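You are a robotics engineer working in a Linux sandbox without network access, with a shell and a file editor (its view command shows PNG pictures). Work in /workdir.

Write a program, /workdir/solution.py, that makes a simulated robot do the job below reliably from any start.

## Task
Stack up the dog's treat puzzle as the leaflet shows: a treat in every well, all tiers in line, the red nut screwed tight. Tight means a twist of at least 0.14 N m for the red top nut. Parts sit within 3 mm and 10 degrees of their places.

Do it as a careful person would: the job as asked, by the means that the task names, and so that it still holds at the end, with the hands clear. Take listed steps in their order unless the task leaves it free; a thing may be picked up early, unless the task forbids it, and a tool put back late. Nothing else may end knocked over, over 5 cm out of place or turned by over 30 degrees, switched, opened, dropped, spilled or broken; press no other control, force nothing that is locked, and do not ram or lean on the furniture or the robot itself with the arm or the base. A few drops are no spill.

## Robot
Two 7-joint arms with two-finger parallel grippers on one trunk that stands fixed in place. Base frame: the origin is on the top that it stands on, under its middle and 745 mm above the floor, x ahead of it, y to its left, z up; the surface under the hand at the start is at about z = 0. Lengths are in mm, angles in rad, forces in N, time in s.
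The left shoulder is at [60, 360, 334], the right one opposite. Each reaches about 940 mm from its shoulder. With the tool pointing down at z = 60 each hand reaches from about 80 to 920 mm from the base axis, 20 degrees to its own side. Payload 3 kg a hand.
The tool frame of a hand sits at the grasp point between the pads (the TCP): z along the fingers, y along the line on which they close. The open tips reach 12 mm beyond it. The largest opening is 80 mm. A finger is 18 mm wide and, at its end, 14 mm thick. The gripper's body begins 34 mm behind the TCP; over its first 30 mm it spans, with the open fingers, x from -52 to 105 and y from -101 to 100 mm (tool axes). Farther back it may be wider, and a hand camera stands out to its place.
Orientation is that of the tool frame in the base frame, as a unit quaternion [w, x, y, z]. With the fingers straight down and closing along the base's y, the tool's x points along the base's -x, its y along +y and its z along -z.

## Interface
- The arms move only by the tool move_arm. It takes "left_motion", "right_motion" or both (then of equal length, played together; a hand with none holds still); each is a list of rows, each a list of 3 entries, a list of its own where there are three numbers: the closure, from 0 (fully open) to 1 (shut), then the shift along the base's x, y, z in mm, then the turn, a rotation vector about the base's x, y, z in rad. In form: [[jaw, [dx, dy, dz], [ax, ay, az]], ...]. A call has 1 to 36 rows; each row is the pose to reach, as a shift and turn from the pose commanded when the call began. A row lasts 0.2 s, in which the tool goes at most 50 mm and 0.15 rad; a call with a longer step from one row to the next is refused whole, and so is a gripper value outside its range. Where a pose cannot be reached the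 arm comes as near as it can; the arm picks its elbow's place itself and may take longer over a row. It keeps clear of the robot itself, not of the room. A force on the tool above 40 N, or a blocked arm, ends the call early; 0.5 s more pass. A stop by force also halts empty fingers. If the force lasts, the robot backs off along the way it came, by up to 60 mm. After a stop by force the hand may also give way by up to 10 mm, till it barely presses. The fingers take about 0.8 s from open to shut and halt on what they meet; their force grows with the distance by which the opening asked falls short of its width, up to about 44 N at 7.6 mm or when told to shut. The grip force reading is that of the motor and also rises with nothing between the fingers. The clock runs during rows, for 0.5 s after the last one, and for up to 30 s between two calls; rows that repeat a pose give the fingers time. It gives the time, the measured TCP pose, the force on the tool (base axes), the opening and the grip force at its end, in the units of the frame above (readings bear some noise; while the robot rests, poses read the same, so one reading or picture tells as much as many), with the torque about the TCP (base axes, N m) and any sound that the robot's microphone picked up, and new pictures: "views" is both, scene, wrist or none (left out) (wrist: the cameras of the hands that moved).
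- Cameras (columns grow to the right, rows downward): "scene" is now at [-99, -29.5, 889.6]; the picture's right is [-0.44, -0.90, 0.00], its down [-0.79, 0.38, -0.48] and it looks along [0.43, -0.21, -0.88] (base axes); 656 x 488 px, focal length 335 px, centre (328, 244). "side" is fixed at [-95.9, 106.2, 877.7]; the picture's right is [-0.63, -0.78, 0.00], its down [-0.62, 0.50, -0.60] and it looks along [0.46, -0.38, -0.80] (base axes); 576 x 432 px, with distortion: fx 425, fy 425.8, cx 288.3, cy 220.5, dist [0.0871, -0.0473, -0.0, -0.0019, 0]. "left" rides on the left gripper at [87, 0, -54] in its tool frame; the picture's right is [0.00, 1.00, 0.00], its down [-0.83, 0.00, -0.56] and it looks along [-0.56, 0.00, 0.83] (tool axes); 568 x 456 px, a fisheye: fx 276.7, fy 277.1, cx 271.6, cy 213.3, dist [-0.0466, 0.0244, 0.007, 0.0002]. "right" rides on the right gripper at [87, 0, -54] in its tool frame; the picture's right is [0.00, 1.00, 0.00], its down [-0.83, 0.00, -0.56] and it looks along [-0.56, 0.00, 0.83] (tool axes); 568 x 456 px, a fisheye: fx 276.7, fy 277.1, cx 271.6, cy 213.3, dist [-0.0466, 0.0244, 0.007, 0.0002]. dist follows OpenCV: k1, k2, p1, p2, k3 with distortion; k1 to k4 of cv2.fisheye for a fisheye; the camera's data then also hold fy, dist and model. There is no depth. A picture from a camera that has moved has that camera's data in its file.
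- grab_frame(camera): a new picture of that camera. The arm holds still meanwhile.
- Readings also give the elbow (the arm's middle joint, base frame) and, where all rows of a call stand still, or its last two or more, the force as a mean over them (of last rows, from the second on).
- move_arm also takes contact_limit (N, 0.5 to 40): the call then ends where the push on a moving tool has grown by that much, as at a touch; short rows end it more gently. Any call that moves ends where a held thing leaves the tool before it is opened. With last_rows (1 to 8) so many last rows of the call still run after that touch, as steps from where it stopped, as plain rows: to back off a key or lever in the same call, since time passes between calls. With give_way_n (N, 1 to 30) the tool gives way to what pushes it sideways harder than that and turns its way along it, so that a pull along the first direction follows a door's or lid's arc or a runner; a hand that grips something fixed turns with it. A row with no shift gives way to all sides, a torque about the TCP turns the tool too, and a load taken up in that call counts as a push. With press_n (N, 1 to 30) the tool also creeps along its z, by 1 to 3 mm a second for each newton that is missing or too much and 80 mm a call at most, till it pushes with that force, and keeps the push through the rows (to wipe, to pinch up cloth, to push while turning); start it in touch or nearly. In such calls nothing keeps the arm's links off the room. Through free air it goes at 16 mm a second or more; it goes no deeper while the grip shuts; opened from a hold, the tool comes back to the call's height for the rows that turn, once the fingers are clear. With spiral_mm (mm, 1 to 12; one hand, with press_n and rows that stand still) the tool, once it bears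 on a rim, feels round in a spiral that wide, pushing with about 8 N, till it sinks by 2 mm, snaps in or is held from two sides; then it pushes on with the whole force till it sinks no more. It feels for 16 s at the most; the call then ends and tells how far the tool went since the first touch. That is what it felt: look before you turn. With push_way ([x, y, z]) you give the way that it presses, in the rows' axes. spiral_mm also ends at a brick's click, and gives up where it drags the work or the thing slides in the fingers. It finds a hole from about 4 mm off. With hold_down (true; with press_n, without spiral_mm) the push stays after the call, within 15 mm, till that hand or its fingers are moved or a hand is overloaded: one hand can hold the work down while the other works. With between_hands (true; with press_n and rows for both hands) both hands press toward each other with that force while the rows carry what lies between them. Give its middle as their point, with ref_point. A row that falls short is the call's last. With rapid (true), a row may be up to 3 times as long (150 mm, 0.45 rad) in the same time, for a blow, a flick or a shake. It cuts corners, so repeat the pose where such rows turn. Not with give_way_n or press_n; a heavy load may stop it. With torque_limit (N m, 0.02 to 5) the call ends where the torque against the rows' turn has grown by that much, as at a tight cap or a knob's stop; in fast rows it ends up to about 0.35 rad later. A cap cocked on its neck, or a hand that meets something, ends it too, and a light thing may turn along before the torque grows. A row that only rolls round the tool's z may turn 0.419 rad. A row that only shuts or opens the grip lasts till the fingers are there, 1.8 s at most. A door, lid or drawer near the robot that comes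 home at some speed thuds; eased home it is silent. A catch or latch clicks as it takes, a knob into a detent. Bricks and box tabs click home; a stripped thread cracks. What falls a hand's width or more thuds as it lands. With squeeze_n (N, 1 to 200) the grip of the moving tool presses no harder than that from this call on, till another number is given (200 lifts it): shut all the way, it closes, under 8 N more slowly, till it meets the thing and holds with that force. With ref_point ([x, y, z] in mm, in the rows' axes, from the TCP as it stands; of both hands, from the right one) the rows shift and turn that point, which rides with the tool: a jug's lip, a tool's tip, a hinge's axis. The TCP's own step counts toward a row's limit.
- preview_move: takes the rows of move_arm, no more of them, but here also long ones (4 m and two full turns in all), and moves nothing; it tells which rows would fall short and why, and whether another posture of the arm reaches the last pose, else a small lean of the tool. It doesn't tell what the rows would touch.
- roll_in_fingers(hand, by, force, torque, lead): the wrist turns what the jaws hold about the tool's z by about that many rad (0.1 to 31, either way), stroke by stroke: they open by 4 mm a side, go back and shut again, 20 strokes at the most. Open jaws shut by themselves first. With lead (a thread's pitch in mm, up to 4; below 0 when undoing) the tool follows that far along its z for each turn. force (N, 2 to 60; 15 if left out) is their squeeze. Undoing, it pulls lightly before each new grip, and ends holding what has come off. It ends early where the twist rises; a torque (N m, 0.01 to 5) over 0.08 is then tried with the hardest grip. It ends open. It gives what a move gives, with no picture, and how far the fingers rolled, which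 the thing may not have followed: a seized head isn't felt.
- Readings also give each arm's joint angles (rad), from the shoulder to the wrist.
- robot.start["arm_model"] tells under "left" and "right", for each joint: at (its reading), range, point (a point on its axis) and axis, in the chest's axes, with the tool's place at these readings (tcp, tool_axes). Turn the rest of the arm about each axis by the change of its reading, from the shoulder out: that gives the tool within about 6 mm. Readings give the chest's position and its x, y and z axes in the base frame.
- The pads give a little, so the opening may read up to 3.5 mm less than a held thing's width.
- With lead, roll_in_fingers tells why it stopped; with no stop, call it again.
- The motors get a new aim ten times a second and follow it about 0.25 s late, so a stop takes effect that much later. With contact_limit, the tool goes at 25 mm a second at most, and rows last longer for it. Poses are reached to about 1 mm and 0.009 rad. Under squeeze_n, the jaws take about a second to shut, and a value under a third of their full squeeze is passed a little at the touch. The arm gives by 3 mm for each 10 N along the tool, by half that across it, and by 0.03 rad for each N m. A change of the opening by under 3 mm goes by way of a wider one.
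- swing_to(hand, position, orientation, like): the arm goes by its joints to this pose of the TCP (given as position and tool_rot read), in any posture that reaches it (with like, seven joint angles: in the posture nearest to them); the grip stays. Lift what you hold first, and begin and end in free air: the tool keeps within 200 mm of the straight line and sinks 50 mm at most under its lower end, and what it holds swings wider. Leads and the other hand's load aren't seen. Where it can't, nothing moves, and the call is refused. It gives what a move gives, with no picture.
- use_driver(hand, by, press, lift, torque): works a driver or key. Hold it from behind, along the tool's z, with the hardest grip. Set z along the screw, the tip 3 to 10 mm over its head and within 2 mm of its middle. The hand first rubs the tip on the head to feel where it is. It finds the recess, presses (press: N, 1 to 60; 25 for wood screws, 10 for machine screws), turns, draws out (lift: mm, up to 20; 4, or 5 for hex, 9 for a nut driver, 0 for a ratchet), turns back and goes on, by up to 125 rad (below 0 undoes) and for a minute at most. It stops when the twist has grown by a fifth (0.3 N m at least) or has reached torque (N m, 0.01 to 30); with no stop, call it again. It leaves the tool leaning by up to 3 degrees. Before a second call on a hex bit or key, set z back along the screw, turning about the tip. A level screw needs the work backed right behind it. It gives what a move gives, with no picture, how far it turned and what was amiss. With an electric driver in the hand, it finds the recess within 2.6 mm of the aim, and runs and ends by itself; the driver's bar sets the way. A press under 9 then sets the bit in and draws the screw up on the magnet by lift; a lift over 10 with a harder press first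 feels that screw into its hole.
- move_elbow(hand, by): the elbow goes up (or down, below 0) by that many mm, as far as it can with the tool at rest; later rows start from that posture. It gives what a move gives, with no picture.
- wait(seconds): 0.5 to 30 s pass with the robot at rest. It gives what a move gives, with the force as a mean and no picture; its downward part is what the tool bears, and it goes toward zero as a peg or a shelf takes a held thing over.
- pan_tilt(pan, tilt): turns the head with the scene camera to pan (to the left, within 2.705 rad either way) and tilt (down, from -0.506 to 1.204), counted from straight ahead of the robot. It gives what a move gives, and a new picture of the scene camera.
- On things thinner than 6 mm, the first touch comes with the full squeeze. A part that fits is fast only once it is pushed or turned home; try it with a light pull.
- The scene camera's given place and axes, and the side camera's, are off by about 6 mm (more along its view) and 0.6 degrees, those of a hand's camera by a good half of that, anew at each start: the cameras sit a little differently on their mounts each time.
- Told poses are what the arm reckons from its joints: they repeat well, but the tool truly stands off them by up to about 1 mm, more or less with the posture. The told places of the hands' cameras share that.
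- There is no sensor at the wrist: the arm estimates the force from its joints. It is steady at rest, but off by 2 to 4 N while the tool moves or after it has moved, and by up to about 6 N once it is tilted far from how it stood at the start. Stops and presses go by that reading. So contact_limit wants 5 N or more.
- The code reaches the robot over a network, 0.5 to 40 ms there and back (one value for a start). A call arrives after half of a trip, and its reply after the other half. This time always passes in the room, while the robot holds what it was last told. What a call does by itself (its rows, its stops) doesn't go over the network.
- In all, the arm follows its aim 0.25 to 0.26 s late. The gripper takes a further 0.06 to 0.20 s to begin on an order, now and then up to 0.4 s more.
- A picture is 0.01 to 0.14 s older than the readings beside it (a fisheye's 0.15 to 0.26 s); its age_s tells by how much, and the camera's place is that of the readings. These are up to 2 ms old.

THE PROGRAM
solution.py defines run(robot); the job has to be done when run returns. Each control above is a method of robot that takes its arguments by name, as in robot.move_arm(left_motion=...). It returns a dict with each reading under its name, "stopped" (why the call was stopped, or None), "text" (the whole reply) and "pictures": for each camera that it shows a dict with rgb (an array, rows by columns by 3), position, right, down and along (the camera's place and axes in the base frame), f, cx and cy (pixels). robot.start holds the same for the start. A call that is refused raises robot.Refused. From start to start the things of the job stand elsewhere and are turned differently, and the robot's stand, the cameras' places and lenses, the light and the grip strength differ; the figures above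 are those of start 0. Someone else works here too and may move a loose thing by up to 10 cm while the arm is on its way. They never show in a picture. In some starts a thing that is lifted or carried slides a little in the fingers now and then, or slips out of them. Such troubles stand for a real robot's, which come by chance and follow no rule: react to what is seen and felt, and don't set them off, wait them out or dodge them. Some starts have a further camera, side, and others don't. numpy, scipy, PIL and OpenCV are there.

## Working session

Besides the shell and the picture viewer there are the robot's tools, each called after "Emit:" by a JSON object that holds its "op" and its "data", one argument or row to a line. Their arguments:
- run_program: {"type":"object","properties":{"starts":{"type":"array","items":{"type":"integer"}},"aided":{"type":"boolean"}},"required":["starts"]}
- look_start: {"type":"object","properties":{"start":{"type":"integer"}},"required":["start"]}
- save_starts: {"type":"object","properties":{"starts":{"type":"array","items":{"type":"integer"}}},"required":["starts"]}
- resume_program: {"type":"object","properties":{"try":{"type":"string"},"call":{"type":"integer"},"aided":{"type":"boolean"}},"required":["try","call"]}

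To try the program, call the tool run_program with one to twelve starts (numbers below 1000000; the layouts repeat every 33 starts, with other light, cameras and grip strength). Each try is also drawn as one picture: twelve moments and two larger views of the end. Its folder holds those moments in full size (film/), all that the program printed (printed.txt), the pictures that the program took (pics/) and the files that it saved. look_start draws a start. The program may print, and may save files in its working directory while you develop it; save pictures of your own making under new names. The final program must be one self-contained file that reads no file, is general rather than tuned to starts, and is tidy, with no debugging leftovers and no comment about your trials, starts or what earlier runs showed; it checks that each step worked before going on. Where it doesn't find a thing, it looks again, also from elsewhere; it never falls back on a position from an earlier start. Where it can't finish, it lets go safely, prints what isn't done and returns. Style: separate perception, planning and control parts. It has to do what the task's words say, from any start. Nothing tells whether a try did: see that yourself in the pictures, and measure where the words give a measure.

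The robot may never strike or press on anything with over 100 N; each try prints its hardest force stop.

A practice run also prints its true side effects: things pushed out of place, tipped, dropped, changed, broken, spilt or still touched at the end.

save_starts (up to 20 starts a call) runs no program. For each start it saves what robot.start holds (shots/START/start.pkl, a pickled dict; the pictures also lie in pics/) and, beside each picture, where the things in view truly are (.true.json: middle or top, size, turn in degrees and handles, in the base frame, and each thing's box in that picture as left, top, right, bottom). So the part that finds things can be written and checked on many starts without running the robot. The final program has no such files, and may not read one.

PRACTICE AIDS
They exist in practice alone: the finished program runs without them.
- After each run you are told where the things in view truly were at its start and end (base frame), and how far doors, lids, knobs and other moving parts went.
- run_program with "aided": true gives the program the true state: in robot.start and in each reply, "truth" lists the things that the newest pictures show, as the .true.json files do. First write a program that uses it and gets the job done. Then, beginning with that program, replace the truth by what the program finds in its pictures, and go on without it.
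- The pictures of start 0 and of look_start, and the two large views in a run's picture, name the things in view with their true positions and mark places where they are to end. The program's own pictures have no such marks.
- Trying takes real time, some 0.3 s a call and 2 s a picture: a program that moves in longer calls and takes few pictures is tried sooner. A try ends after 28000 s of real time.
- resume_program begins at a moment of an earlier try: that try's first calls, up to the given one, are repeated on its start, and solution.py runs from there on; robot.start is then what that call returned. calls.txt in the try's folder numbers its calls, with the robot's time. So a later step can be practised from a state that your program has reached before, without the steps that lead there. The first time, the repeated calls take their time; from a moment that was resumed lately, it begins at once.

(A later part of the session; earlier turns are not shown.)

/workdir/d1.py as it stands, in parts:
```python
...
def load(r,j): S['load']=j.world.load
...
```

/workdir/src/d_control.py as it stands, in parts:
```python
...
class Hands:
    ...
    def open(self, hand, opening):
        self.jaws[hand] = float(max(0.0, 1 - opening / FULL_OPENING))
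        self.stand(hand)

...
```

```bash
cd /workdir && sed -n 330,640p src/c_plan.py
```

```text
               for h, pose in self.banned for end in poses):
            return None
        if np.linalg.norm(carry(poses[-1], -arm.WRIST * UP) - arm.shoulder) > arm.SPAN:
            return None
        if obstacles.height(poses[-1], boxes) < 1.5:
            return None
        room = obstacles.PLENTY
        for share in (1.0, 0.8, 0.55, 0.3, 0.0) if len(poses) > 1 else (1.0,):
            tool = frame(poses[-1][:3, :3], poses[0][:3, 3] * (1 - share) + poses[-1][:3, 3] * share)
            room = min(room, obstacles.room(tool, boxes))
            if room < least:
                return None
        postures = arm.postures(poses[-1])
        strain = arm.strain(postures)
        tried = []
        for index in np.argsort(strain):
            last = postures[index]
            if any(np.linalg.norm(last - before) < 0.35 for before in tried):
                continue
            if len(tried) == 8:
                break
            tried.append(last)
            first = arm.nearest(poses[0], last)
            if first is None:
                continue
            link_room = min(obstacles.room_for_links(arm.chain(q)[1]) for q in (first, last))
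            if link_room > 2:
                tightness = 0.25 * max(0, least + 7 - room) + 0.04 * max(0, 35 - link_room)
                return Reach(hand, poses, first, max(strain[index], arm.strain(first)) + tightness)
        return None

    # ---- looking ----

    def viewpoint(self, hand, point, distance, unlike, pitches):
        """A pose from which the hand's camera looks down on a point, from a new side if it can."""
        obstacles, boxes = self.obstacles(hand, swinging=True), hand_boxes(FULL_OPENING)
        candidates = []
        for yaw in YAWS:
            for pitch in np.radians(pitches):
                axes = tool_axes(yaw, pitch)
                camera = np.asarray(point) - axes @ CAMERA_AXIS * distance
                sight = np.linspace(camera, point, 12)[:7]
                if (cdist(sight, obstacles.tall[:, :3]) > obstacles.tall[:, 3] + 5).all():
                    alike = sum(max(0, np.cos(yaw - used) + 0.4) ** 2 for used in unlike)
                    candidates.append((0.6 - pitch + alike, frame(axes, camera - axes @ CAMERA_PLACE)))
        return cheapest(candidates, lambda tool: self.reach(hand, [tool], boxes, obstacles, least=30))

    def lookout(self, reach, part):
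        """A posture beside the top of a way down, from which a held slab does not hide the stack."""
        arm, top = self.arms[reach.hand], reach.poses[0]
        obstacles, boxes = self.obstacles(reach.hand), hand_boxes(2 * part.shape.radius + 10)
        found = [self.straight(arm, reach.posture, top[:3, 1] * aside + UP * 10, boxes, obstacles, 10)
                 for aside in (85, -85)]
        return min((posture for posture in found if posture is not None), key=arm.strain, default=reach.posture)

    # ---- picking and placing ----

    def grasp(self, hand, grip, obstacles, least=3.0):
        return self.reach(hand, [grip.off(HOVER), grip.tool], hand_boxes(grip.opening), obstacles, least)

    def adjust(self, pick, before):
        """Fits a pick to a part whose pose was thought to be another. Returns whether it still suits."""
        part, grip, hand = pick.part, pick.grip, pick.reach.hand
        axis_moved = np.arccos(min(1.0, abs(before[:3, 2] @ part.pose[:3, 2])))
        if apart(before, part.pose) > 25 or axis_moved > (0.08 if part.shape.half else 0.2):
            return False
        change = part.pose @ inverse(before) if part.shape.half else shift(*(part.pose - before)[:3, 3])
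        grip.tool = change @ grip.tool
        pick.reach = self.grasp(hand, grip, self.obstacles(hand, part), least=1.0)
        return pick.reach is not None

    def placing(self, hand, part, step, in_hand, near=None):
        """The way down to a step's seat with the part in the hand."""
        if abs(righting(in_hand)[0]) > np.radians(3 if part.shape is NUT else 20) and near is None:
            return None
        seat, obstacles = self.world.seat(step), self.obstacles(hand, part, stack=False)
        boxes = hand_boxes(2 * part.shape.radius + 10)
        clear = self.world.base[2, 3] + POST_TOP + 14
        candidates = []
        for tool in seat_poses(step, seat, in_hand):
            above = max(30.0, clear + part.shape.height / 2 - (tool @ in_hand)[2, 3])
            turning = 0 if near is None else np.linalg.norm(turn_between(near, tool))
            candidates.append((turning * (0.2 if near is None else 1.0), [raised(tool, above), tool]))
        return cheapest(candidates, lambda poses: self.reach(hand, poses, boxes, obstacles, least=2.0))

    def direct_pick(self, part, step, busy, limit=RELAY_COST):
        """The best grip with which one hand can bring the part all the way to its seat."""
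        obstacles = {hand: self.obstacles(hand, part) for hand in HANDS}
        placings = {}

        def evaluate(candidate):
            hand, grip = candidate
            key = (hand, tuple(np.round(grip.in_hand, 2).ravel() + 0.0))
            reach = placings.get(key, True) and self.grasp(hand, grip, obstacles[hand])
            if reach and key not in placings:
                placings[key] = self.placing(hand, part, step, grip.in_hand)
            return reach and placings[key] and Pick(part, grip, reach, True, reach.cost + placings[key].cost)

        return cheapest([(cost + 0.3 * (hand != busy), (hand, grip)) for cost, grip in grips(part)
                         for hand in HANDS if grip.square and cost < limit], evaluate)

    def any_pick(self, part, busy, limit=np.inf):
        obstacles = {hand: self.obstacles(hand, part) for hand in HANDS}

        def evaluate(candidate):
            hand, grip = candidate
            reach = self.grasp(hand, grip, obstacles[hand])
            return reach and Pick(part, grip, reach, False, reach.cost + RELAY_COST)

        return cheapest([(cost + 0.3 * (hand != busy), (hand, grip))
                         for cost, grip in grips(part) for hand in HANDS if cost < limit], evaluate)

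    def pick(self, step, busy):
        """What to take next for a step, with which hand and how. Parts beside the base go first,
        before the stack grows."""
        parts = sorted(self.world.loose(step.kind), key=self.crowding)
        beside = [part for part in parts if PLATE.outside(carry(inverse(self.world.base), part.pose[:3, 3])) < 70]
        return self.best_pick(beside, step, busy) or self.best_pick([p for p in parts if p not in beside], step, busy)

    def best_pick(self, parts, step, busy):
        picks = []
        for choose in (lambda part: self.direct_pick(part, step, busy), lambda part: self.any_pick(part, busy)):
            for part in parts:
                picks += filter(None, [choose(part)])
                if picks and picks[-1].cost < 2.5:
                    break
            if any(pick.cost < RELAY_COST + 1 for pick in picks):
                break
        return min(picks, key=lambda pick: pick.cost, default=None)

    def drag(self, part, busy):
        """How to draw a slab, with the fingertips on its top, to where it can be gripped:
        the way down and the level shift; or None."""
        world, pose, shape = self.world, part.pose, part.shape
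        rims = carry(pose, shape.rims())
        fixed = self.obstacles(busy, part)
        low = fixed.balls[(fixed.balls[:, 2] - fixed.balls[:, 3] < rims[:, 2].max())]

        def gap(way):
            return (shape.outside(carry(inverse(pose), low[:, :3] - way)) - low[:, 3]).min()

        def climbs(way):
            return ((world.ground(rims + way, 1.0) > rims[:, 2] + 3).sum()
                    > (world.ground(rims, 1.0) > rims[:, 2] + 3).sum() + 2 * len(rims) * (tilt_of(pose) > 0.05))

        ways = [about_z(yaw_of(pose) + angle)[:, 0] * far for far in (25, 45, 70, 100) for angle in YAWS[::2]]
        for way in ways:
            if climbs(way) or min(gap(way * share) for share in (0.3, 0.6, 1.0)) < min(3.0, gap(0 * way) - 0.5):
                continue
            if world.off_board((pose[:3, 3] + way)) > max(-20.0, world.off_board(pose[:3, 3]) + 30 * (pose[2, 3] < 14)):
                continue
            part.pose = shift(*way) @ pose
            pick = self.any_pick(part, busy, limit=2.0)
            part.pose = pose
            if pick is None or pick.cost > RELAY_COST + 4:
                continue
            touches = []
            for hand, yaw, pitch in product(HANDS, (np.pi / 2, -np.pi / 2), PITCHES[:4]):
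                tips = pose @ frame(tool_axes(yaw, pitch), UP * (shape.height / 2 + 9 * abs(np.sin(pitch))))
                touches.append((3 * abs(pitch) + 0.3 * (hand != busy), (hand, backed(tips, FINGER_REACH))))

            def evaluate(touch):
                obstacles = self.obstacles(touch[0], part)
                ends = [self.grasp(touch[0], Grip(tool, None, DRAG_OPENING, False), obstacles)
                        for tool in (touch[1], shift(*way) @ touch[1])]
                return ends[1] and ends[0]

            reach = cheapest(touches, evaluate)
            if reach:
                return reach, way
        return None

    def clearing_pick(self, parts, busy):
        """A pick of a neighbour without which one of these parts could be gripped."""
        world = self.world
        pairs = [(gap_between(part, other), k, part, other)
                 for k, (part, other) in enumerate(product(parts, world.loose())) if other is not part]
        for gap, _, part, other in sorted(pairs)[:4]:
            world.parts.remove(other)
            helps = gap < 70 and self.any_pick(part, busy)
            world.parts.append(other)
            pick = helps and self.any_pick(other, busy)
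            if pick:
                return pick
        return None

    def crowding(self, part):
        """The gap to the nearest large thing, so that what lies in its way goes first."""
        large = [(other.shape, other.pose) for other in self.world.loose() if other.shape is not TREAT]
        return min(shape.outside(carry(inverse(pose), part.pose[:3, 3])) for shape, pose in large + [(PLATE, self.world.base)])

    def laying(self, hand, part, in_hand, step=None):
        """The way down to a free spot on the board, from which the step can be done if one is given."""
        shape, world = part.shape, self.world
        obstacles = self.obstacles(hand, part)
        boxes = hand_boxes(2 * shape.radius + 12)
        corners = box_corners(boxes).reshape(-1, 3)
        pitch = righting(in_hand)[0]
        candidates = []
        for x in np.arange(-280, 281, 20):
            for y in np.arange(-130, 131, 20):
                spot = carry(world.board, (x, y, 0))
                near = obstacles.balls[np.linalg.norm(obstacles.balls[:, :2] - spot[:2], axis=1) < 260]
                near = near[near[:, 2] - near[:, 3] < 150]
                for yaw in YAWS[:12:2] if shape.half else (0.0,):
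                    lying = level(*spot, yaw)
                    gap = (shape.outside(carry(inverse(lying), near[:, :3])) - near[:, 3]).min(initial=60)
                    inset = -world.off_board(carry(lying, shape.outline(12)[0])).max()
                    if gap > 14 and inset > (3 if shape.half else 25):
                        cost = 0.06 * max(0, 50 - gap) + apart(lying, world.base) / 400
                        candidates.append((cost, lying))
        for _, lying in sorted(candidates, key=lambda pair: pair[0])[:60]:
            tools = []
            for yaw in (yaw_of(lying), yaw_of(lying) + np.pi) if shape.half else YAWS[::2]:
                tool = frame(tool_axes(yaw, pitch))
                held = tool @ in_hand
                lowest = min(carry(held, shape.rims())[:, 2].min(), carry(tool, corners)[:, 2].min() - 1.5)
                tool[:3, 3] = lying[:3, 3] - (held[0, 3], held[1, 3], lowest - 0.5)
                tools.append((0.0, [raised(tool, 45), tool]))
            reach = cheapest(tools, lambda poses: self.reach(hand, poses, boxes, obstacles, least=5))
            if reach and reach.cost < 4 and (step is None or self.leads_on(part, lying, step, hand)):
                return reach
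        return None

    def leads_on(self, part, lying, step, hand):
        pose = part.pose
        part.pose = raised(lying, part.shape.height / 2)
        pick = self.direct_pick(part, step, hand, limit=1.5)
        part.pose = pose
        return pick is not None and pick.cost < 4

    # ---- getting there ----

    def route(self, hand, start, goal, boxes, idle=None, refused=()):
        """(whether to swing or go straight, posture) for each leg of a free way, or None.
        The hand goes straight out of a narrow place and straight into one, and swings in between."""
        arm = self.arms[hand]
        close, wide = (self.obstacles(hand, idle=idle, swinging=swinging) for swinging in (False, True))
        ends = [arm.chain(start)[0], arm.chain(goal)[0]]
        needed = [min(20.0, room - 1, 0.7 * room) for room in (close.room(tool, boxes) for tool in ends)]

        @cache
        def exit_of(end, rise, aside):
            posture = (start, goal)[end]
            if rise or any(aside):
                posture = self.straight(arm, posture, np.array([*aside, rise]), boxes, close, needed[end])
            return posture if posture is not None and self.is_free(arm, posture, boxes, wide, 14) else None

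        asides = [(0, 0)] + [(round(far * np.cos(a)), round(far * np.sin(a)))
                             for far in (70, 150) for a in np.arange(8) * np.pi / 4]
        heights = min(tool[2, 3] for tool in ends) + np.array([0, 40, 80, 130, 190, 260, 340])
        choices = sorted(product(heights, asides, asides), key=lambda c: c[0] + 1.2 * (np.hypot(*c[1]) + np.hypot(*c[2])))
        dice, tried = np.random.default_rng(0), set()
        for height, out, back in choices:
            rises = [round(height - tool[2, 3]) * (height - tool[2, 3] > 15) for tool in ends]
            first, last = exit_of(0, rises[0], out), exit_of(1, rises[1], back)
            if first is None or last is None or (id(first), id(last)) in tried:
                continue
            tried.add((id(first), id(last)))
            detours = [[]]
            if len(tried) > 12 or height > heights[3]:
                middle = (first + last) / 2 - (0, 0.3, 0, 0, 0, 0, 0)
                vias = [(middle + PARKED[hand]) / 2, *dice.normal(middle, 0.35, (4, 7))]
                detours += [[via] for via in vias if arm.slack(via) > 0.1 and self.is_free(arm, via, boxes, wide, 30)]
            for detour in detours:
                stops = [first, *detour, last]
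                swings = list(zip(stops, stops[1:]))
                if any(np.abs(np.subtract(swing, other)).max() < 0.15 for swing in swings for other in refused):
                    continue
                if all(self.swing_is_free(arm, *swing, boxes, wide) for swing in swings):
                    return ([(False, first)] * (first is not start) + [(True, posture) for posture in stops[1:]]
                            + [(False, goal)] * (last is not goal))
            if len(tried) > 300:
                break
        return None

    @staticmethod
    def is_free(arm, posture, boxes, obstacles, needed):
        tool, links = arm.chain(posture)
        return (obstacles.height(tool, boxes) >= needed and obstacles.room(tool, boxes) >= needed
                and obstacles.room_for_links(links) >= 0)

    def straight(self, arm, posture, way, boxes, obstacles, needed):
        """The posture at the end of a straight move, or None if that is not free."""
        tool = arm.chain(posture)[0]
        count = int(np.linalg.norm(way) / 25) + 1
        for k in range(1, count + 1):
            posture = arm.nearest(shift(*way * k / count) @ tool, posture)
            if posture is None or not self.is_free(arm, posture, boxes, obstacles, needed):
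                return None
        return posture

    def swing_is_free(self, arm, start, goal, boxes, obstacles):
        ends = np.array([arm.chain(q)[0][:3, 3] for q in (start, goal)])
        line = np.linspace(*ends, 20)
        count = int(np.clip(np.abs(goal - start).max() / 0.07 + np.linalg.norm(ends[1] - ends[0]) / 30, 4, 60))
        postures = np.linspace(start, goal, count + 2)[1:-1]
        for posture in (*postures[::4], *np.delete(postures, np.s_[::4], 0)):
            place = arm.chain(posture)[0][:3, 3]
            strays = place[2] < ends[:, 2].min() - 40 or np.linalg.norm(line - place, axis=1).min() > 185
            if strays or not self.is_free(arm, posture, boxes, obstacles, 14):
                return False
        return True
```

```bash
cd /workdir && cat src/d_control.py; cat devlog.py
```

```text
# ======================================================================================
# Control
# ======================================================================================

class Setback(Exception):
    """A step went wrong in a way that another try may mend."""


class Hands:
    """The robot's controls and readings, in terms of poses."""
    ROW_TIME = 0.2

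    def __init__(self, robot):
        self.robot, self.readings = robot, dict(robot.start)
        self.cameras = {name: Camera() for name in ("scene", *HANDS)}
        self.jaws = dict.fromkeys(HANDS, 0.0)

    def call(self, control, **arguments):
        reply = getattr(self.robot, control)(**arguments)
        self.readings.update(reply)
        return reply

    def tool(self, hand):
        w, x, y, z = self.readings[f"{hand}_tool_rot"]
        return frame(Rotation.from_quat((x, y, z, w)).as_matrix(), self.readings[f"{hand}_position"])

    def posture(self, hand):
        return np.array(self.readings[f"{hand}_joint angles"])

    def opening(self, hand):
        return self.readings[f"{hand}_opening"]

    def play(self, hand, steps, **options):
        """Plays rows of (shift, turn). Returns whether they ran to their end."""
        rows = [[self.jaws[hand], list(map(float, way)), list(map(float, turning))] for way, turning in steps]
        return not self.call("move_arm", **{f"{hand}_motion": rows}, **options)["stopped"]

    def move(self, hand, goal, speed=120.0, **options):
        """Goes straight to a pose. Returns whether it got there."""
        start = self.tool(hand)
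        way, turning = (goal - start)[:3, 3], turn_between(start, goal)
        count = int(min(max(np.linalg.norm(way) / (speed * self.ROW_TIME), np.linalg.norm(turning) / 0.12), 35)) + 1
        self.play(hand, [(way * k / count, turning * k / count) for k in range(1, count + 1)], **options)
        return np.linalg.norm((goal - self.tool(hand))[:3, 3]) < 3.5

    def stand(self, hand, rows=1, **options):
        return self.play(hand, [(np.zeros(3), np.zeros(3))] * rows, **options)

    def open(self, hand, opening):
        self.jaws[hand] = float(max(0.0, 1 - opening / FULL_OPENING))
        self.stand(hand)

    def shut(self, hand, squeeze):
        self.jaws[hand] = 1.0
        self.stand(hand, 2, squeeze_n=squeeze)

    def swing(self, hand, tool, posture):
        x, y, z, w = Rotation.from_matrix(tool[:3, :3]).as_quat().tolist()
        reply = self.call("swing_to", hand=hand, position=tool[:3, 3].tolist(), orientation=[w, x, y, z],
                          like=posture.tolist())
        return not reply["stopped"]

    def picture(self, hand):
        self.call("wait", seconds=0.5)
        picture = self.call("grab_frame", camera=hand)["pictures"][hand]
        return View(picture, self.cameras[hand], self.tool(hand), self.opening(hand))

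    def head_pictures(self):
        """The head camera's first picture, then others from a sweep of the head."""
        yield View(self.robot.start["pictures"]["scene"], self.cameras["scene"])
        for pan, tilt in ((-0.5, 1.0), (0.0, 1.0), (-1.0, 1.0), (0.5, 1.0), (1.0, 1.0)):
            yield View(self.call("pan_tilt", pan=pan, tilt=tilt)["pictures"]["scene"], self.cameras["scene"])


class Job:
    """Works through the leaflet, and checks each step before the next."""
    TRIES = 12
    TOUCH = 9.0  # N
    TIGHT = 0.22  # N m
    OVERVIEWS = {"right": ((230, -20), (110, -170), (40, 0)), "left": ((-40, -120), (-10, 20), (-230, -20))}

    def __init__(self, robot):
        self.hands = Hands(robot)
        self.world = self.planner = None
        self.busy = "left"
        self.steps = leaflet_steps()

    def work(self):
        self.survey()
        while self.steps:
            self.persist(self.do_step, self.steps[0])
            self.steps.pop(0)

    def persist(self, action, *arguments):
        for tries_left in reversed(range(self.TRIES)):
            try:
                if action(*arguments):
                    return
            except (Setback, self.hands.robot.Refused) as setback:
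                if not tries_left:
                    raise Setback(setback) from None
                print(f"Trying again: {setback}")
        raise Setback("no try succeeded")

    def finish(self):
        """Lays down what is still held, takes the hands away, and tells what is left to do."""
        for action in (self.lay_down, *[lambda hand=hand: self.park(hand) for hand in HANDS]):
            try:
                if self.planner:
                    action()
            except (Setback, self.hands.robot.Refused) as setback:
                print(f"While clearing up: {setback}")
        if self.steps:
            print("Not done:", ", ".join(TITLES[step.kind] for step in self.steps))
        else:
            print("The puzzle is stacked and its nut is tight.")

    # ---- getting about ----

    def park(self, hand):
        if np.abs(self.hands.posture(hand) - PARKED[hand]).max() > 0.25:
            self.swing(hand, PARKED[hand])

    def travel(self, hand, posture):
        self.park(other_hand(hand))
        self.busy = hand
        self.swing(hand, posture)

    def swing(self, hand, goal):
        hands, arm = self.hands, self.planner.arms[hand]
        load = self.world.load if self.world.load and self.world.load.hand == hand else None
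        boxes = hand_boxes(hands.opening(hand))
        if load:
            boxes = np.vstack([boxes, load_boxes(load.part.shape, load.in_hand)])
        refused = []
        for _ in range(4):
            route = self.planner.route(hand, hands.posture(hand), goal, boxes, hands.posture(other_hand(hand)), refused)
            if route is None:
                break
            try:
                for swinging, posture in route:
                    tool = arm.chain(posture)[0]
                    arrived = hands.swing(hand, tool, posture) if swinging else hands.move(hand, tool, speed=180)
                    if load:
                        self.check_hold()
                    if not arrived:
                        break
                else:
                    return
                break
            except hands.robot.Refused:
                refused.append((hands.posture(hand), posture))
        self.planner.banned.append((hand, arm.chain(goal)[0]))
        raise Setback(f"the {hand} arm finds no way to its goal")

    def rise(self, hand, top):
        """Goes back to the top of a way down."""
        self.hands.move(hand, top)

    # ---- looking ----

    def look_at(self, hand, point, distance, sides, pitches=(34, 17, 0)):
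        """A picture of a point from another side than those used so far; a list of one view or none."""
        for _ in range(3):
            reach = self.planner.viewpoint(hand, point, distance, sides, pitches)
            if reach is None:
                break
            try:
                self.travel(hand, reach.posture)
            except Setback:
                continue
            sides.append(yaw_of(reach.poses[0]) + np.pi)
            return [self.hands.picture(hand)]
        return []

    def overviews(self, hand):
        sides = []
        return [view for x, y in self.OVERVIEWS[hand]
                for view in self.look_at(hand, carry(self.world.board, (x, y, 0)), 310, sides)]

    def survey(self):
        for head_view in self.hands.head_pictures():
            self.world = find_stage(head_view)
            if self.world is None:
                continue
            self.planner = Planner(self.hands.robot.start, self.world)
            views = []
            for hand in self.OVERVIEWS:
                views += self.overviews(hand)
                sides = []
                for _ in range(2):
                    views += self.look_at(hand, self.world.base[:3, 3] + UP * BOSS_TOP, 215, sides, (0,))
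            if settle_stage(self.world, views):
                self.world.parts = find_parts(self.world, views)
                return
        raise Setback("the board with the puzzle's base was not found")

    def search(self, kind):
        """Looks over the table, place by place, till a part of this kind turns up."""
        world = self.world
        spots = [carry(world.board, (x, y, 0)) for x in (-300, -100, 100, 300) for y in (-170, 60)]
        start = self.hands.tool(self.busy)[:3, 3]
        sides = []
        for spot in sorted(spots, key=lambda spot: np.linalg.norm(spot - start)) * 2:
            for hand in (self.busy, other_hand(self.busy)):
                views = self.look_at(hand, spot, 260, sides[-2:])
                if views:
                    sides.append(yaw_of(views[0].tool) + np.pi)
                    follow_stack(world, views)
                    follow_parts(world, views[0])
                    world.parts += find_parts(world, views)
                    break
            if world.loose(kind):
                return
        raise Setback(f"no {TITLES[kind]} is to be seen")

    # ---- picking ----

    def do_step(self, step):
        """One move toward a step. Returns whether the step is done."""
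        world, planner = self.world, self.planner
        if world.load is None:
            if not world.loose(step.kind):
                self.search(step.kind)
            parts = world.loose(step.kind)
            pick = planner.pick(step, self.busy)
            drag = pick is None and SHAPES[step.kind].half and planner.drag(parts[0], self.busy)
            if drag:
                self.drag(parts[0], *drag)
                return False
            pick = pick or planner.clearing_pick(parts, self.busy)
            if pick is None:
                raise Setback(f"the {TITLES[step.kind]} cannot be gripped where it lies")
            if not self.take(pick):
                return False
            if not pick.to_seat:
                self.lay_down(step)
                return False
        if world.load.part.kind != step.kind:
            self.lay_down()
            return False
        return self.seat(step)

    def take(self, pick):
        """Grips a part and lifts it. Returns False if a close look calls for another plan."""
        hands, world, part, grip, hand = self.hands, self.world, pick.part, pick.grip, pick.reach.hand
        self.travel(hand, pick.reach.posture)
        hands.open(hand, grip.opening)
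        views = []
        for distance in (24.0, 0.0):
            before, top = part.pose, pick.reach.poses[0]
            views.append(hands.picture(hand).without(world.solids(but=part)))
            follow_parts(world, views[-1], part)
            pinpoint(part, views)
            if part not in world.parts or not self.planner.adjust(pick, before):
                self.rise(hand, top)
                return False
            options = {} if distance else {"contact_limit": self.TOUCH}
            if not hands.move(hand, grip.off(distance), **options):
                self.rise(hand, top)
                self.planner.banned.append((hand, grip.tool))
                raise Setback(f"the hand could not get down to the {TITLES[part.kind]}")
        hands.shut(hand, HANDLING[part.shape].squeeze)
        in_hand = grip.in_hand.copy()
        in_hand[[0, 2], 3] = (inverse(hands.tool(hand)) @ part.pose)[[0, 2], 3]
        looks = fit_held(part, hands.picture(hand), in_hand)
        world.parts.remove(part)
        world.load = Load(hand, part, in_hand, in_hand if looks is None else looks)
        self.rise(hand, pick.reach.poses[0])
        self.check_hold()
        return True

    def drag(self, part, reach, way):
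        """Draws a slab along with the fingertips on its top."""
        hands, hand = self.hands, reach.hand
        self.travel(hand, reach.posture)
        hands.open(hand, DRAG_OPENING)
        before = part.pose
        follow_parts(self.world, hands.picture(hand), part)
        if part not in self.world.parts or apart(before, part.pose) > 10:
            return
        touch = shift(*(part.pose - before)[:3, 3]) @ reach.poses[-1]
        hands.move(hand, backed(touch, 10))
        hands.move(hand, backed(touch, -4), contact_limit=6)
        hands.stand(hand, 3, press_n=8)
        hands.move(hand, shift(*way) @ hands.tool(hand), speed=30, press_n=8)
        self.rise(hand, backed(hands.tool(hand), HOVER))
        part.pose, part.views = shift(*way) @ part.pose, []
        follow_parts(self.world, hands.picture(hand), part)

    def check_hold(self):
        load = self.world.load
        if self.hands.opening(load.hand) < 9:
            self.world.load = None
            raise Setback(f"the {TITLES[load.part.kind]} is not between the fingers")

    def look_with_load(self):
        """Refits the load and the stack from a new picture. Returns whether the stack was seen."""
        load = self.world.load
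        view = self.hands.picture(load.hand)
        self.check_hold()
        follow_load(load, view)
        return view.without([(load.part.shape, view.tool @ load.looks)])

    def let_go(self, pose, seated):
        load, self.world.load = self.world.load, None
        self.hands.open(load.hand, 2 * load.part.shape.radius + 10)
        load.part.pose, load.part.seated, load.part.views = pose, seated, []
        self.world.parts.append(load.part)

    def lay_down(self, step=None):
        """Puts the load on a free spot of the board, from which a step can be done if one is given."""
        if self.world.load is None:
            return
        hands, load, hand = self.hands, self.world.load, self.world.load.hand
        self.look_with_load()
        reach = step and step.kind == load.part.kind and self.planner.laying(hand, load.part, load.in_hand, step)
        reach = reach or self.planner.laying(hand, load.part, load.in_hand)
        if reach is None:
            raise Setback(f"there is no room to lay down the {TITLES[load.part.kind]}")
        self.travel(hand, reach.posture)
        follow_parts(self.world, self.look_with_load())
        hands.move(hand, raised(reach.poses[-1], 10))
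        hands.move(hand, reach.poses[-1], contact_limit=6)
        self.check_hold()
        held = hands.tool(hand) @ load.in_hand
        self.let_go(level(*held[:2, 3], BOARD.height + load.part.shape.height / 2, yaw_of(held)), False)
        self.rise(hand, reach.poses[0])

    # ---- placing ----

    def way_to_seat(self, step, near=None):
        load = self.world.load
        reach = self.planner.placing(load.hand, load.part, step, load.in_hand, near)
        if reach is None:
            title = TITLES[step.kind]
            if near is not None:
                self.rise(load.hand, at_height(near, self.world.base[2, 3] + POST_TOP + 45))
            self.lay_down(step)
            raise Setback(f"the {title} needs another grip")
        return reach

    def seat(self, step):
        """Brings the load to its place on the stack. Returns whether it is there."""
        hands, world, load, hand = self.hands, self.world, self.world.load, self.world.load.hand
        reach = self.way_to_seat(step)
        self.travel(hand, self.planner.lookout(reach, load.part) if load.part.shape.half else reach.posture)
        before = world.base
        view = self.look_with_load()
        if not follow_stack(world, [view]):
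            raise Setback("the stack is not to be seen")
        if apart(before, world.base) > 15:
            return False
        reach = self.way_to_seat(step, near=reach.poses[0])
        if load.part.shape is TREAT:
            return self.fill_well(step, reach, view)
        hands.move(hand, reach.poses[0])
        return self.screw_on(step, reach) if load.part.shape is NUT else self.thread_on(step, reach)

    def fill_well(self, step, reach, view):
        hands, world, part, hand = self.hands, self.world, self.world.load.part, self.world.load.hand
        top = reach.poses[0]
        hands.move(hand, raised(reach.poses[-1], 16))
        follow_stack(world, [view, self.look_with_load()])
        tool = self.way_to_seat(step, near=reach.poses[-1]).poses[-1]
        hands.move(hand, raised(tool, 10))
        if not hands.move(hand, tool, contact_limit=7):
            self.rise(hand, top)
            raise Setback("the treat did not go into its well")
        self.check_hold()
        self.let_go(world.seat(step), True)
        self.rise(hand, raised(tool, HOVER))
        view = hands.picture(hand)
        follow_stack(world, [view])
        fit_treat_in_well(world, view, world.seat(step))
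        return True

    def thread_on(self, step, reach):
        """Slides a tier or the cover down the post."""
        hands, world, part, hand = self.hands, self.world, self.world.load.part, self.world.load.hand
        top, tool = reach.poses
        for _ in range(4):
            here = hands.tool(hand)
            hands.move(hand, at_height(here, tool[2, 3] - 1.5), contact_limit=14)
            self.check_hold()
            if hands.tool(hand)[2, 3] < tool[2, 3] + 2.5:
                break
            hands.stand(hand, 3, press_n=8, spiral_mm=5)
        else:
            self.rise(hand, at_height(hands.tool(hand), top[2, 3]))
            raise Setback(f"the {TITLES[part.kind]} did not slide down the post")
        self.let_go(world.seat(step), True)
        self.rise(hand, at_height(hands.tool(hand), top[2, 3] + 20))
        follow_stack(world, [hands.picture(hand)])
        return True

    def screw_on(self, step, reach):
        hands, world, hand = self.hands, self.world, self.world.load.hand
        top, tool = reach.poses
        hands.move(hand, raised(tool, 6), contact_limit=7)
        self.check_hold()
        for _ in range(14):
            reply = hands.call("roll_in_fingers", hand=hand, by=6.0, force=15, torque=self.TIGHT, lead=NUT_PITCH)
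            if reply["stopped"]:
                break
        self.let_go(world.seat(step), True)
        self.rise(hand, raised(hands.tool(hand), 70))
        follow_stack(world, [hands.picture(hand)])
        return True


def run(robot):
    job = Job(robot)
    try:
        job.work()
    except (Setback, robot.Refused) as setback:
        print(f"Giving up: {setback}")
    job.finish()


# ---- development only ----
import pickle as _pickle, time as _time, traceback as _tb
_REPLAY=None
class _Logged:
    """Logs the calls; the first ones may be played back from an earlier log."""
    def __init__(s,robot,replay=None):
        s._r=robot; s.Refused=robot.Refused; s.replay=replay or []; s.start=replay[0][2] if replay else robot.start
        s.log=[('start',{},s.start)]; s.truth=s.start.get('truth'); s.clock=0
    def __getattr__(s,name):
        def call(**k):
            if len(s.log)<len(s.replay):
                n,k0,o=s.replay[len(s.log)]
                if n!=name: raise SystemExit(f'replay differs at {len(s.log)}: log has {n}, program calls {name}')
                s.log.append((n,k0,o))
                if isinstance(o,tuple): raise s.Refused(o[1])
            else:
                try: o=getattr(s._r,name)(**k)
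                except s.Refused as e:
                    s.log.append((name,k,('refused',str(e)))); print(f'   !{len(s.log)-1} refused',name,str(e)[:160]); raise
                s.log.append((name,k,o))
                if o.get('stopped') and 'as much as was asked' not in str(o['stopped']): print(f'   !{len(s.log)-1}',name,str(o['stopped'])[:110])
            if o.get('truth'): s.truth=o['truth']
            s.clock=o.get('clock',s.clock)
            return o
        return call
def _trace(r):
    f=lambda v:'['+' '.join(f'{x:.1f}' for x in v)+']'
    def wrap_(name,after):
        g=getattr(Job,name)
        def h(self,*a,**k):
            o=g(self,*a,**k); after(self,o,*a); return o
        setattr(Job,name,h)
    def took(j,o,pick):
        print(f'{len(r.log)-1} t{r.clock:.0f} take {pick.part.kind} {j.busy[0]} {f(pick.part.pose[:3,3])} tilt {np.degrees(tilt_of(pick.part.pose)):.0f}','' if o else 'REPLAN','' if pick.to_seat else 'RELAY')
    def seated(j,o,step):
        e=''
        if r.truth and o:
            T=[t for t in r.truth if step.kind in t['name'].split()]; B=[t for t in r.truth if t['name']=='puzzle base']
            if T and B:
                s=j.world.seat(step)[:3,3]; t=min(T,key=lambda t:np.linalg.norm(t['centre']-s)); b=B[0]
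                d=carry(inverse(level(*b['centre'][:2],10,np.radians(b['yaw']))),t['centre']); d[0]=abs(d[0])-abs(step.x); d[2]-=step.z
                e=f"true off {f(d)} tilt {t['tilt']}"+(f" yaw {wrap(t['yaw']-b['yaw'],180):.0f}" if SHAPES[step.kind].half else '')
        print(f'{len(r.log)-1} t{r.clock:.0f}   seat {step.kind} {o} {e}')
    wrap_("take",took); wrap_('seat',seated)
    wrap_('survey',lambda j,o:print(f'{len(r.log)-1} t{r.clock:.0f} survey',len(j.world.parts),'parts; mounts',*[f(j.hands.cameras[h].mount.pose[:3,3]) for h in HANDS]))
def _slim(log):
    return [(n,k,{**o,'text':o.get('text') if n!='wait' else '','pictures':{c:{**p,'rgb':None} for c,p in (o.get('pictures') or {}).items()}} if isinstance(o,dict) else o) for n,k,o in log]
def _load(run):
    import glob,json
    L=_pickle.load(open(f'/workdir/runs/{run}/log.pkl','rb')); F={}
    dirs=[run]+L[0][1].get('before',[])
    for d in dirs:
        for f in sorted(glob.glob(f'/workdir/runs/{d}/pics/*.json')):
            if 'true' in f: continue
            j=json.load(open(f)); F.setdefault((f.split('_')[-1][:-5],tuple(j['position']),tuple(j['along']),j.get('age_s')),f[:-4]+'png')
    for n,k,o in L:
        if isinstance(o,dict):
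            for c,p in o['pictures'].items():
                f=F.get((c,tuple(p['position']),tuple(p['along']),p.get('age_s'))) or f'/workdir/runs/{dirs[-1]}/pics/000_{c}.png'
                p['rgb']=cv2.imread(f)[...,::-1].copy(); p['file']=f
    return L
_run=run
def run(robot,replay=None):
    if _REPLAY: replay=_load(_REPLAY[0])[:_REPLAY[1]+1]
    r=_Logged(robot,replay); t=_time.time(); _trace(r)
    if _REPLAY: r.log[0][1]['before']=[_REPLAY[0]]+replay[0][1].get('before',[])
    try: _run(r)
    finally:
        if type(robot).__name__!='Off': _pickle.dump(_slim(r.log),open('log.pkl','wb'))
        print('real',round(_time.time()-t),'s; cpu',round(_time.process_time()),'calls',len(r.log))
```

```bash
cd /workdir && cat plantest.py pall.sh rp.py cur.py; ls runs | tail -12; ls runs/020_start4; sed -n 1,70p runs/020_start4/printed.txt
```

```text
import sys,time,numpy as np
for f in ('src/a_head.py','src/c_plan.py','devworld.py','dbgplan.py'): exec(compile(open(f).read(),f,'exec'))
from tools_truth import truth,start
np.set_printoptions(precision=0,suppress=True,linewidth=200)
def desc(r): 
    T=r.poses[-1]; return f"{r.hand[0]} p{np.degrees(np.arcsin(T[2,0])):.0f} r{np.degrees(np.arcsin(T[2,1])):.0f} c{r.cost:.1f}"
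def simulate(s,w,verbose):
    t0=time.time(); P=Planner(start(s),w); busy='left'; out=[]; q={h:PARKED[h] for h in HANDS}
    def go(r,boxes,tag):
        rt=P.route(r.hand,q[r.hand],r.posture,boxes)
        if rt is None: out.append(f'NOROUTE-{tag}{P.arms[r.hand].chain(q[r.hand])[0][:3,3]}{P.arms[r.hand].chain(r.posture)[0][:3,3]}')
        q[r.hand]=r.posture
    for step in leaflet_steps():
        for k in range(5):
            if not w.loose(step.kind): out.append('missing'); break
            pk=P.pick(step,busy)
            if pk is None and SHAPES[step.kind].half:
                part=w.loose(step.kind)[0]; t=time.time(); d=P.drag(part,busy)
                if d: out.append(f'[DRAG {step.kind} {part.pose[:2,3]} {desc(d[0])} {d[1]} {time.time()-t:.0f}s]'); part.pose=shift(*d[1])@part.pose; continue
            pk=pk or P.clearing_pick(w.loose(step.kind),busy)
            if pk is None and verbose: why_pick(P,w.loose(step.kind)[0])
            if pk is None: out.append(f'NOPICK {step.kind} {[p.pose[:3,3] for p in w.loose(step.kind)]}'); w.parts.remove(w.loose(step.kind)[0]); break
            h=pk.reach.hand; part=pk.part
            if h!=busy: go(Reach(busy,[],PARKED[busy],0),hand_boxes(50),'park')
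            busy=h; go(pk.reach,hand_boxes(pk.grip.opening),'pick'); w.parts.remove(part)
            G=pk.grip.in_hand; bx=np.vstack([hand_boxes(2*part.shape.radius),load_boxes(part.shape,G)])
            if pk.to_seat:
                pl=P.placing(h,part,step,G); go(pl,bx,'place')
                if pk.cost>5: out.append(f'[{step.kind} {part.pose[:2,3]} {desc(pk.reach)} o{pk.grip.opening:.0f} x{G[0,3]:.0f}]')
                part.pose=w.seat(step); part.seated=True; w.parts.append(part); break
            la=P.laying(h,part,G,step if part.kind==step.kind else None)
            H=la and la.poses[-1]@G
            if la is None or pk.cost>9.5 or part.kind!=step.kind: out.append(f'[{"relay" if part.kind==step.kind else "CLEAR"} {part.kind} {part.pose[:2,3]} t{np.degrees(tilt_of(part.pose)):.0f} {desc(pk.reach)} o{pk.grip.opening:.0f} > {desc(la) if la else "NOLAY"}]')
            else: out.append('R')
            if la is None: break
            go(la,bx,'lay'); part.pose=level(H[0,3],H[1,3],10+part.shape.height/2,yaw_of(H)) if tilt_of(H)<.9 else H; w.parts.append(part)
        else: out.append('LOOP')
    print(s,f'{time.time()-t0:.0f}s',' '.join(out),flush=True)
if __name__=='__main__':
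    for s in eval(sys.argv[1]): simulate(s,truth_world(truth(s)),len(sys.argv)>2)
export OMP_NUM_THREADS=1; timeout 560 python3 plantest.py 'range(0,33,2)' $1 > p0.txt 2>&1 & timeout 560 python3 plantest.py 'range(1,33,2)' $1 > p1.txt 2>&1; wait; cat p0.txt p1.txt | grep -E 'DRAG|NO|LOOP|CLEAR|^  |Error|missing' | sed 's/\[relay [^>]*> [lr] [^]]*\]/r/g'
"""Offline replay: from rp import *; hooks; play(run, upto)"""
import sys,pickle,numpy as np,glob
from mont import mont
np.set_printoptions(precision=1,suppress=True,linewidth=220)
def boot(run,own=True):
    """own: the code that made the run; else the present one"""
    src=open(f'runs/{run}/solution.py').read() if own else ''.join(open(f).read() for f in ('src/a_head.py','src/b_see.py','src/c_plan.py','src/d_control.py','devlog.py'))
    G={'__name__':'sol'}; import types; m=types.ModuleType('sol'); sys.modules['sol']=m; G=m.__dict__
    exec(compile(src,'sol','exec'),G); G['_REPLAY']=None
    for f in ('devworld.py','devsee.py'): exec(compile(open(f).read(),f,'exec'),G)
    G['LOG']=m._load(run); return m
class Off:
    offline=1
    class Refused(Exception): pass
    def __getattr__(s,n):
        def f(**k): raise SystemExit('end of log')
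        return f
def hook(m,name,after,cls=None):
    o=cls or m; g=getattr(o,name)
    def h(*a,**k):
        r=g(*a,**k); after(r,*a); return r
    setattr(o,name,h)
def play(m,upto=None,quiet=True):
    if quiet:
        m.print=lambda *a,**k:None
    I=m.Job.__init__
    def init(s,robot): I(s,robot); m.JOB=s; m.R=robot
    m.Job.__init__=init
    try: m.run(Off(),m.LOG[:upto])
    except SystemExit as e: print('--',e)
import sys,types,pickle,glob,numpy as np
from mont import mont
np.set_printoptions(precision=1,suppress=True,linewidth=220)
m=types.ModuleType('sol'); sys.modules['sol']=m
exec(compile(''.join(open(f).read() for f in ('src/a_head.py','src/b_see.py','src/c_plan.py','src/d_control.py','devsee.py')),'sol','exec'),m.__dict__)
def mk(d,fresh=False):
    v=m.View.__new__(m.View); v.__dict__.update(d); v.camera=m.Camera(); v.camera.mount.pose=d['mount']; v.layers={}; v.sway=m.Unknown(np.eye(4),(1,)*6)
    if fresh: v.mask_hand()
    return v
f=lambda v:'['+' '.join(f'{x:4.1f}' for x in v)+']'
015_start7
016_start4
017_start4
018_start4
019_start10
019_start11
019_start31
019_start4
020_start19
020_start31
020_start4
020_start7
calls.txt
film
film.png
log.pkl
pics
printed.txt
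solution.py
32 t54 survey 13 parts; mounts [-0.5 2.4 -0.1] [1.5 -3.0 -4.7]
45 t79 take treat l [418.7 -185.7 17.1] tilt 0  
57 t93   seat treat True true off [2.2 1.4 0.5] tilt 0
67 t105 take treat l [205.2 80.0 7.2] tilt 0 REPLAN 
81 t124 take treat l [261.6 -353.5 7.5] tilt 0  
96 t141   seat treat True true off [0.0 -0.7 0.5] tilt 0
109 t158 take teal r [653.5 -461.2 17.4] tilt 8  
   !115 move_arm stopped in row 3 (right hand): it sank and bears again, or is held from two sides; the commanded pose is now t
120 t179   seat teal True true off [0.0 0.0 0.0] tilt 0 yaw -1
134 t196 take treat l [71.4 -170.2 7.0] tilt 0  
149 t211   seat treat True true off [1.4 -0.7 0.5] tilt 0
161 t227 take treat l [498.9 -181.3 16.8] tilt 0  
174 t242   seat treat True true off [-2.8 -0.7 0.5] tilt 0
187 t259 take orange l [324.1 12.3 21.1] tilt 0  
196 t271   seat orange True true off [0.7 -0.7 0.0] tilt 0 yaw 0
209 t287 take treat r [378.3 -461.9 7.4] tilt 0  
221 t297   seat treat True true off [-0.7 -1.4 0.5] tilt 0
233 t310 take treat r [537.1 -510.9 17.3] tilt 0  
245 t321   seat treat True true off [-0.7 -1.4 0.5] tilt 0
258 t337 take purple l [203.9 -55.5 21.2] tilt 0  
268 t350   seat purple True true off [0.0 0.0 0.0] tilt 0 yaw 0
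283 t369 take treat l [164.5 -275.5 6.7] tilt 0  RELAY
307 t398 take treat l [447.4 -174.4 17.0] tilt 0  
319 t412   seat treat True true off [0.7 -1.4 -0.5] tilt 0
351 t460 take treat l [127.4 19.0 7.0] tilt 0  
364 t471   seat treat True true off [-2.1 -1.4 0.5] tilt 0
377 t490 take yellow r [551.4 -304.7 17.6] tilt 0  
386 t501   seat yellow True true off [0.7 -0.7 0.0] tilt 0 yaw 0
399 t517 take red l [384.4 -108.4 21.5] tilt 0  
   !412 roll_in_fingers the twist at the wrist rose to the torque asked for
416 t740   seat red True true off [0.0 0.0 0.8] tilt 0
The puzzle is stacked and its nut is tight.
real 1976 s; cpu 35 calls 418
```

View /workdir/start0/pics/000_scene.png

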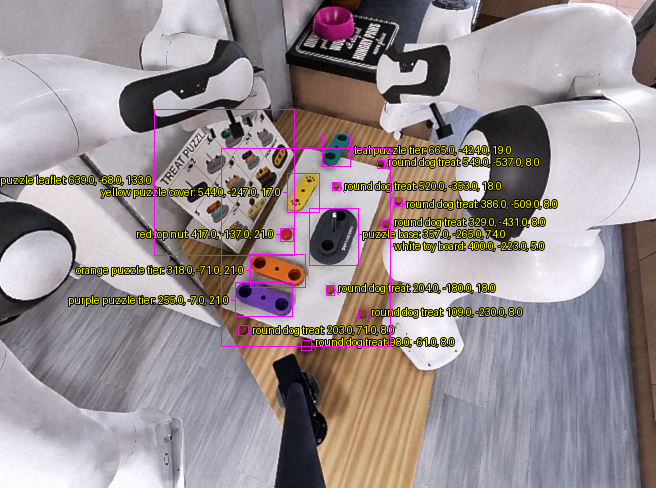

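```bash
cd /workdir && python3 - <<'E'
import pickle,numpy as np
for r in ('020_start4','020_start19'):
    L=pickle.load(open(f'runs/{r}/log.pkl','rb'))
    i0=[i for i,(n,k,o) in enumerate(L) if n=='roll_in_fingers']
    h=L[i0[0]][1]['hand']
    for i in range(i0[0]-2,i0[-1]+2):
        n,k,o=L[i]
        print(i,n,o['clock'],o[h+'_position'],o[h+'_opening'],o[h+'_wrist_force'],o[h+'_moment'],o.get('fingers rolled'),o.get('strokes'),o['stopped'],o.get('sound'))
    print(L[i0[-1]][2]['text'][:900])
E
grep -h '!' runs/019_start*/printed.txt | cut -c1-170 | sed 's/[0-9]\+//' | sort | uniq -c | sort -rn | head
```

```text
404 move_arm 525.4 [358.5, -269.4, 173.1] 35.5 [-0.6, -0.6, -1.0] [0.29, -0.2, 0.04] None None None None
405 move_arm 527.1 [358.0, -268.5, 155.6] 35.5 [-0.2, 1.2, 0.1] [0.11, -0.06, 0.12] None None stopped in row 1 (left hand): the force on the tool changed by as much as was asked; the commanded pose now lies on the row's line, as far along as the tool got None
406 roll_in_fingers 556.4 [356.8, -265.2, 153.9] 54.4 [1.0, -1.9, -0.2] [0.32, 0.03, -0.14] 6.004 3 None None
407 roll_in_fingers 586.3 [357.7, -265.3, 153.2] 54.2 [0.1, -2.2, 0.3] [0.43, -0.03, -0.03] 6.004 3 None None
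408 roll_in_fingers 617.6 [357.1, -265.0, 151.9] 54.2 [0.2, -2.3, -0.3] [0.36, 0.03, 0.05] 6.004 4 None None
409 roll_in_fingers 648.4 [356.9, -265.3, 150.9] 54.2 [-2.2, 0.0, -0.4] [0.45, -0.32, -0.14] 6.004 4 None None
410 roll_in_fingers 679.0 [356.8, -265.4, 149.8] 54.2 [0.1, -1.6, -0.1] [0.31, -0.23, 0.0] 6.004 4 None None
411 roll_in_fingers 710.0 [357.1, -265.4, 148.7] 54.2 [-0.8, -1.4, -1.8] [0.36, -0.22, -0.15] 6.004 4 None None
412 roll_in_fingers 736.7 [357.3, -265.0, 149.1] 54.4 [1.3, -0.7, 0.4] [0.32, 0.07, 0.11] 2.688 4 the twist at the wrist rose to the torque asked for None
413 move_arm 737.6 [357.3, -265.0, 149.1] 46.9 [1.4, -0.6, 0.5] [0.32, 0.05, 0.1] None None None None
clock: 736.7
left_position: [357.3, -265.0, 149.1]
left_tool_rot: [-0.016, 0.813, 0.582, -0.002]
left_wrist_force: [1.3, -0.7, 0.4]
left_mean force: [0.6, -0.63, 0.11]
left_moment: [0.32, 0.07, 0.11]
left_opening: 54.4
left_gripper_force: 0.0
left_joint angles: [0.798, 0.703, 0.401, 1.574, -0.3, 0.958, -0.606]
left_elbow: [220.2, 150.0, 525.9]
right_position: [219.6, -770.9, 367.9]
right_tool_rot: [0.0, 0.199, 0.98, 0.0]
right_wrist_force: [-1.5, -2.0, 0.5]
right_mean force: [-1.42, -2.16, 0.3]
right_moment: [0.27, -0.09, -0.03]
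right_opening: 64.3
right_gripper_force: 0.2
right_joint angles: [-1.147, -0.351, -0.049, 2.349, -0.019, 1.143, -0.784]
right_elbow: [43.2, -333.1, 659.0]
chest position: [0.0, -0.0, 334.0]
chest axes: [[1.0, 0.0, 0.0], [0.0, 1.0, 0.0], [0.0, 0.0, 1.0]]
head pan, tilt: [-0.503, 1.082]
fingers rolled: 2.688
strokes: 4
stopped: the twist at the wrist rose to the to
403 move_arm 542.4 [356.9, -266.7, 173.9] 35.4 [-0.8, -0.2, -0.8] [0.2, 0.04, -0.02] None None None None
404 move_arm 544.0 [357.9, -266.1, 155.1] 35.4 [0.6, 0.1, -1.5] [0.2, 0.12, -0.15] None None stopped in row 2 (left hand): the force on the tool changed by as much as was asked; the commanded pose now lies on the row's line, as far along as the tool got None
405 roll_in_fingers 572.6 [357.6, -264.9, 154.4] 54.4 [0.1, 1.0, -1.3] [0.21, 0.01, -0.2] 6.004 3 None None
406 roll_in_fingers 602.8 [356.8, -264.8, 153.1] 54.4 [-0.1, 0.7, -0.9] [0.06, 0.18, -0.21] 6.004 3 None None
407 roll_in_fingers 633.9 [357.3, -264.9, 152.6] 54.4 [-0.2, -0.5, 0.6] [0.3, -0.1, -0.14] 6.004 4 None None
408 roll_in_fingers 664.8 [357.6, -264.8, 152.2] 54.2 [-1.3, 1.4, -0.4] [0.18, -0.1, 0.04] 6.004 4 None None
409 roll_in_fingers 695.7 [357.5, -264.9, 152.3] 53.9 [-1.0, 0.4, -0.6] [-0.05, -0.03, -0.18] 6.004 4 None None
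410 roll_in_fingers 726.0 [357.0, -265.2, 151.6] 53.4 [0.3, 0.9, -0.7] [0.09, 0.29, -0.03] 6.004 4 None None
411 roll_in_fingers 752.9 [357.2, -264.8, 151.2] 53.0 [-0.5, 0.3, -0.5] [0.08, -0.22, 0.01] 2.688 4 the twist at the wrist rose to the torque asked for None
412 move_arm 753.8 [357.2, -264.8, 151.1] 44.4 [-0.5, 0.4, -0.4] [0.05, -0.23, 0.0] None None None None
clock: 752.9
left_position: [357.2, -264.8, 151.2]
left_tool_rot: [-0.013, 0.827, 0.563, 0.002]
left_wrist_force: [-0.5, 0.3, -0.5]
left_mean force: [-0.36, 0.69, -0.31]
left_moment: [0.08, -0.22, 0.01]
left_opening: 53.0
left_gripper_force: 0.1
left_joint angles: [0.794, 0.698, 0.407, 1.581, -0.316, 0.956, -0.641]
left_elbow: [220.1, 151.0, 527.0]
right_position: [219.8, -770.9, 367.7]
right_tool_rot: [0.0, 0.199, 0.98, 0.0]
right_wrist_force: [0.7, -0.3, -1.3]
right_mean force: [0.87, -0.33, -1.24]
right_moment: [0.21, -0.17, 0.4]
right_opening: 64.4
right_gripper_force: 0.1
right_joint angles: [-1.152, -0.351, -0.044, 2.349, -0.016, 1.141, -0.787]
right_elbow: [43.9, -332.9, 659.0]
chest position: [0.0, 0.1, 334.1]
chest axes: [[1.0, 0.0, 0.0], [0.0, 1.0, 0.0], [0.0, 0.0, 1.0]]
head pan, tilt: [-0.18, 1.077]
fingers rolled: 2.688
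strokes: 4
stopped: the twist at the wrist rose to the 
      5    ! move_arm stopped in row 3 (left hand): it sank and bears again, or is held from two sides; the commanded pose is now th
      2    ! roll_in_fingers the twist at the wrist rose to the torque asked for
      2    ! refused swing_to it found no way there; nothing moved
      1    ! swing_to stopped (right hand): the held thing left the tool; the commanded pose is now the measured one
      1    ! swing_to stopped (left hand): the held thing left the tool; the commanded pose is now the measured one
      1    ! move_arm stopped in row 4 (right hand): the held thing left the tool; the commanded pose is now the measured one
```

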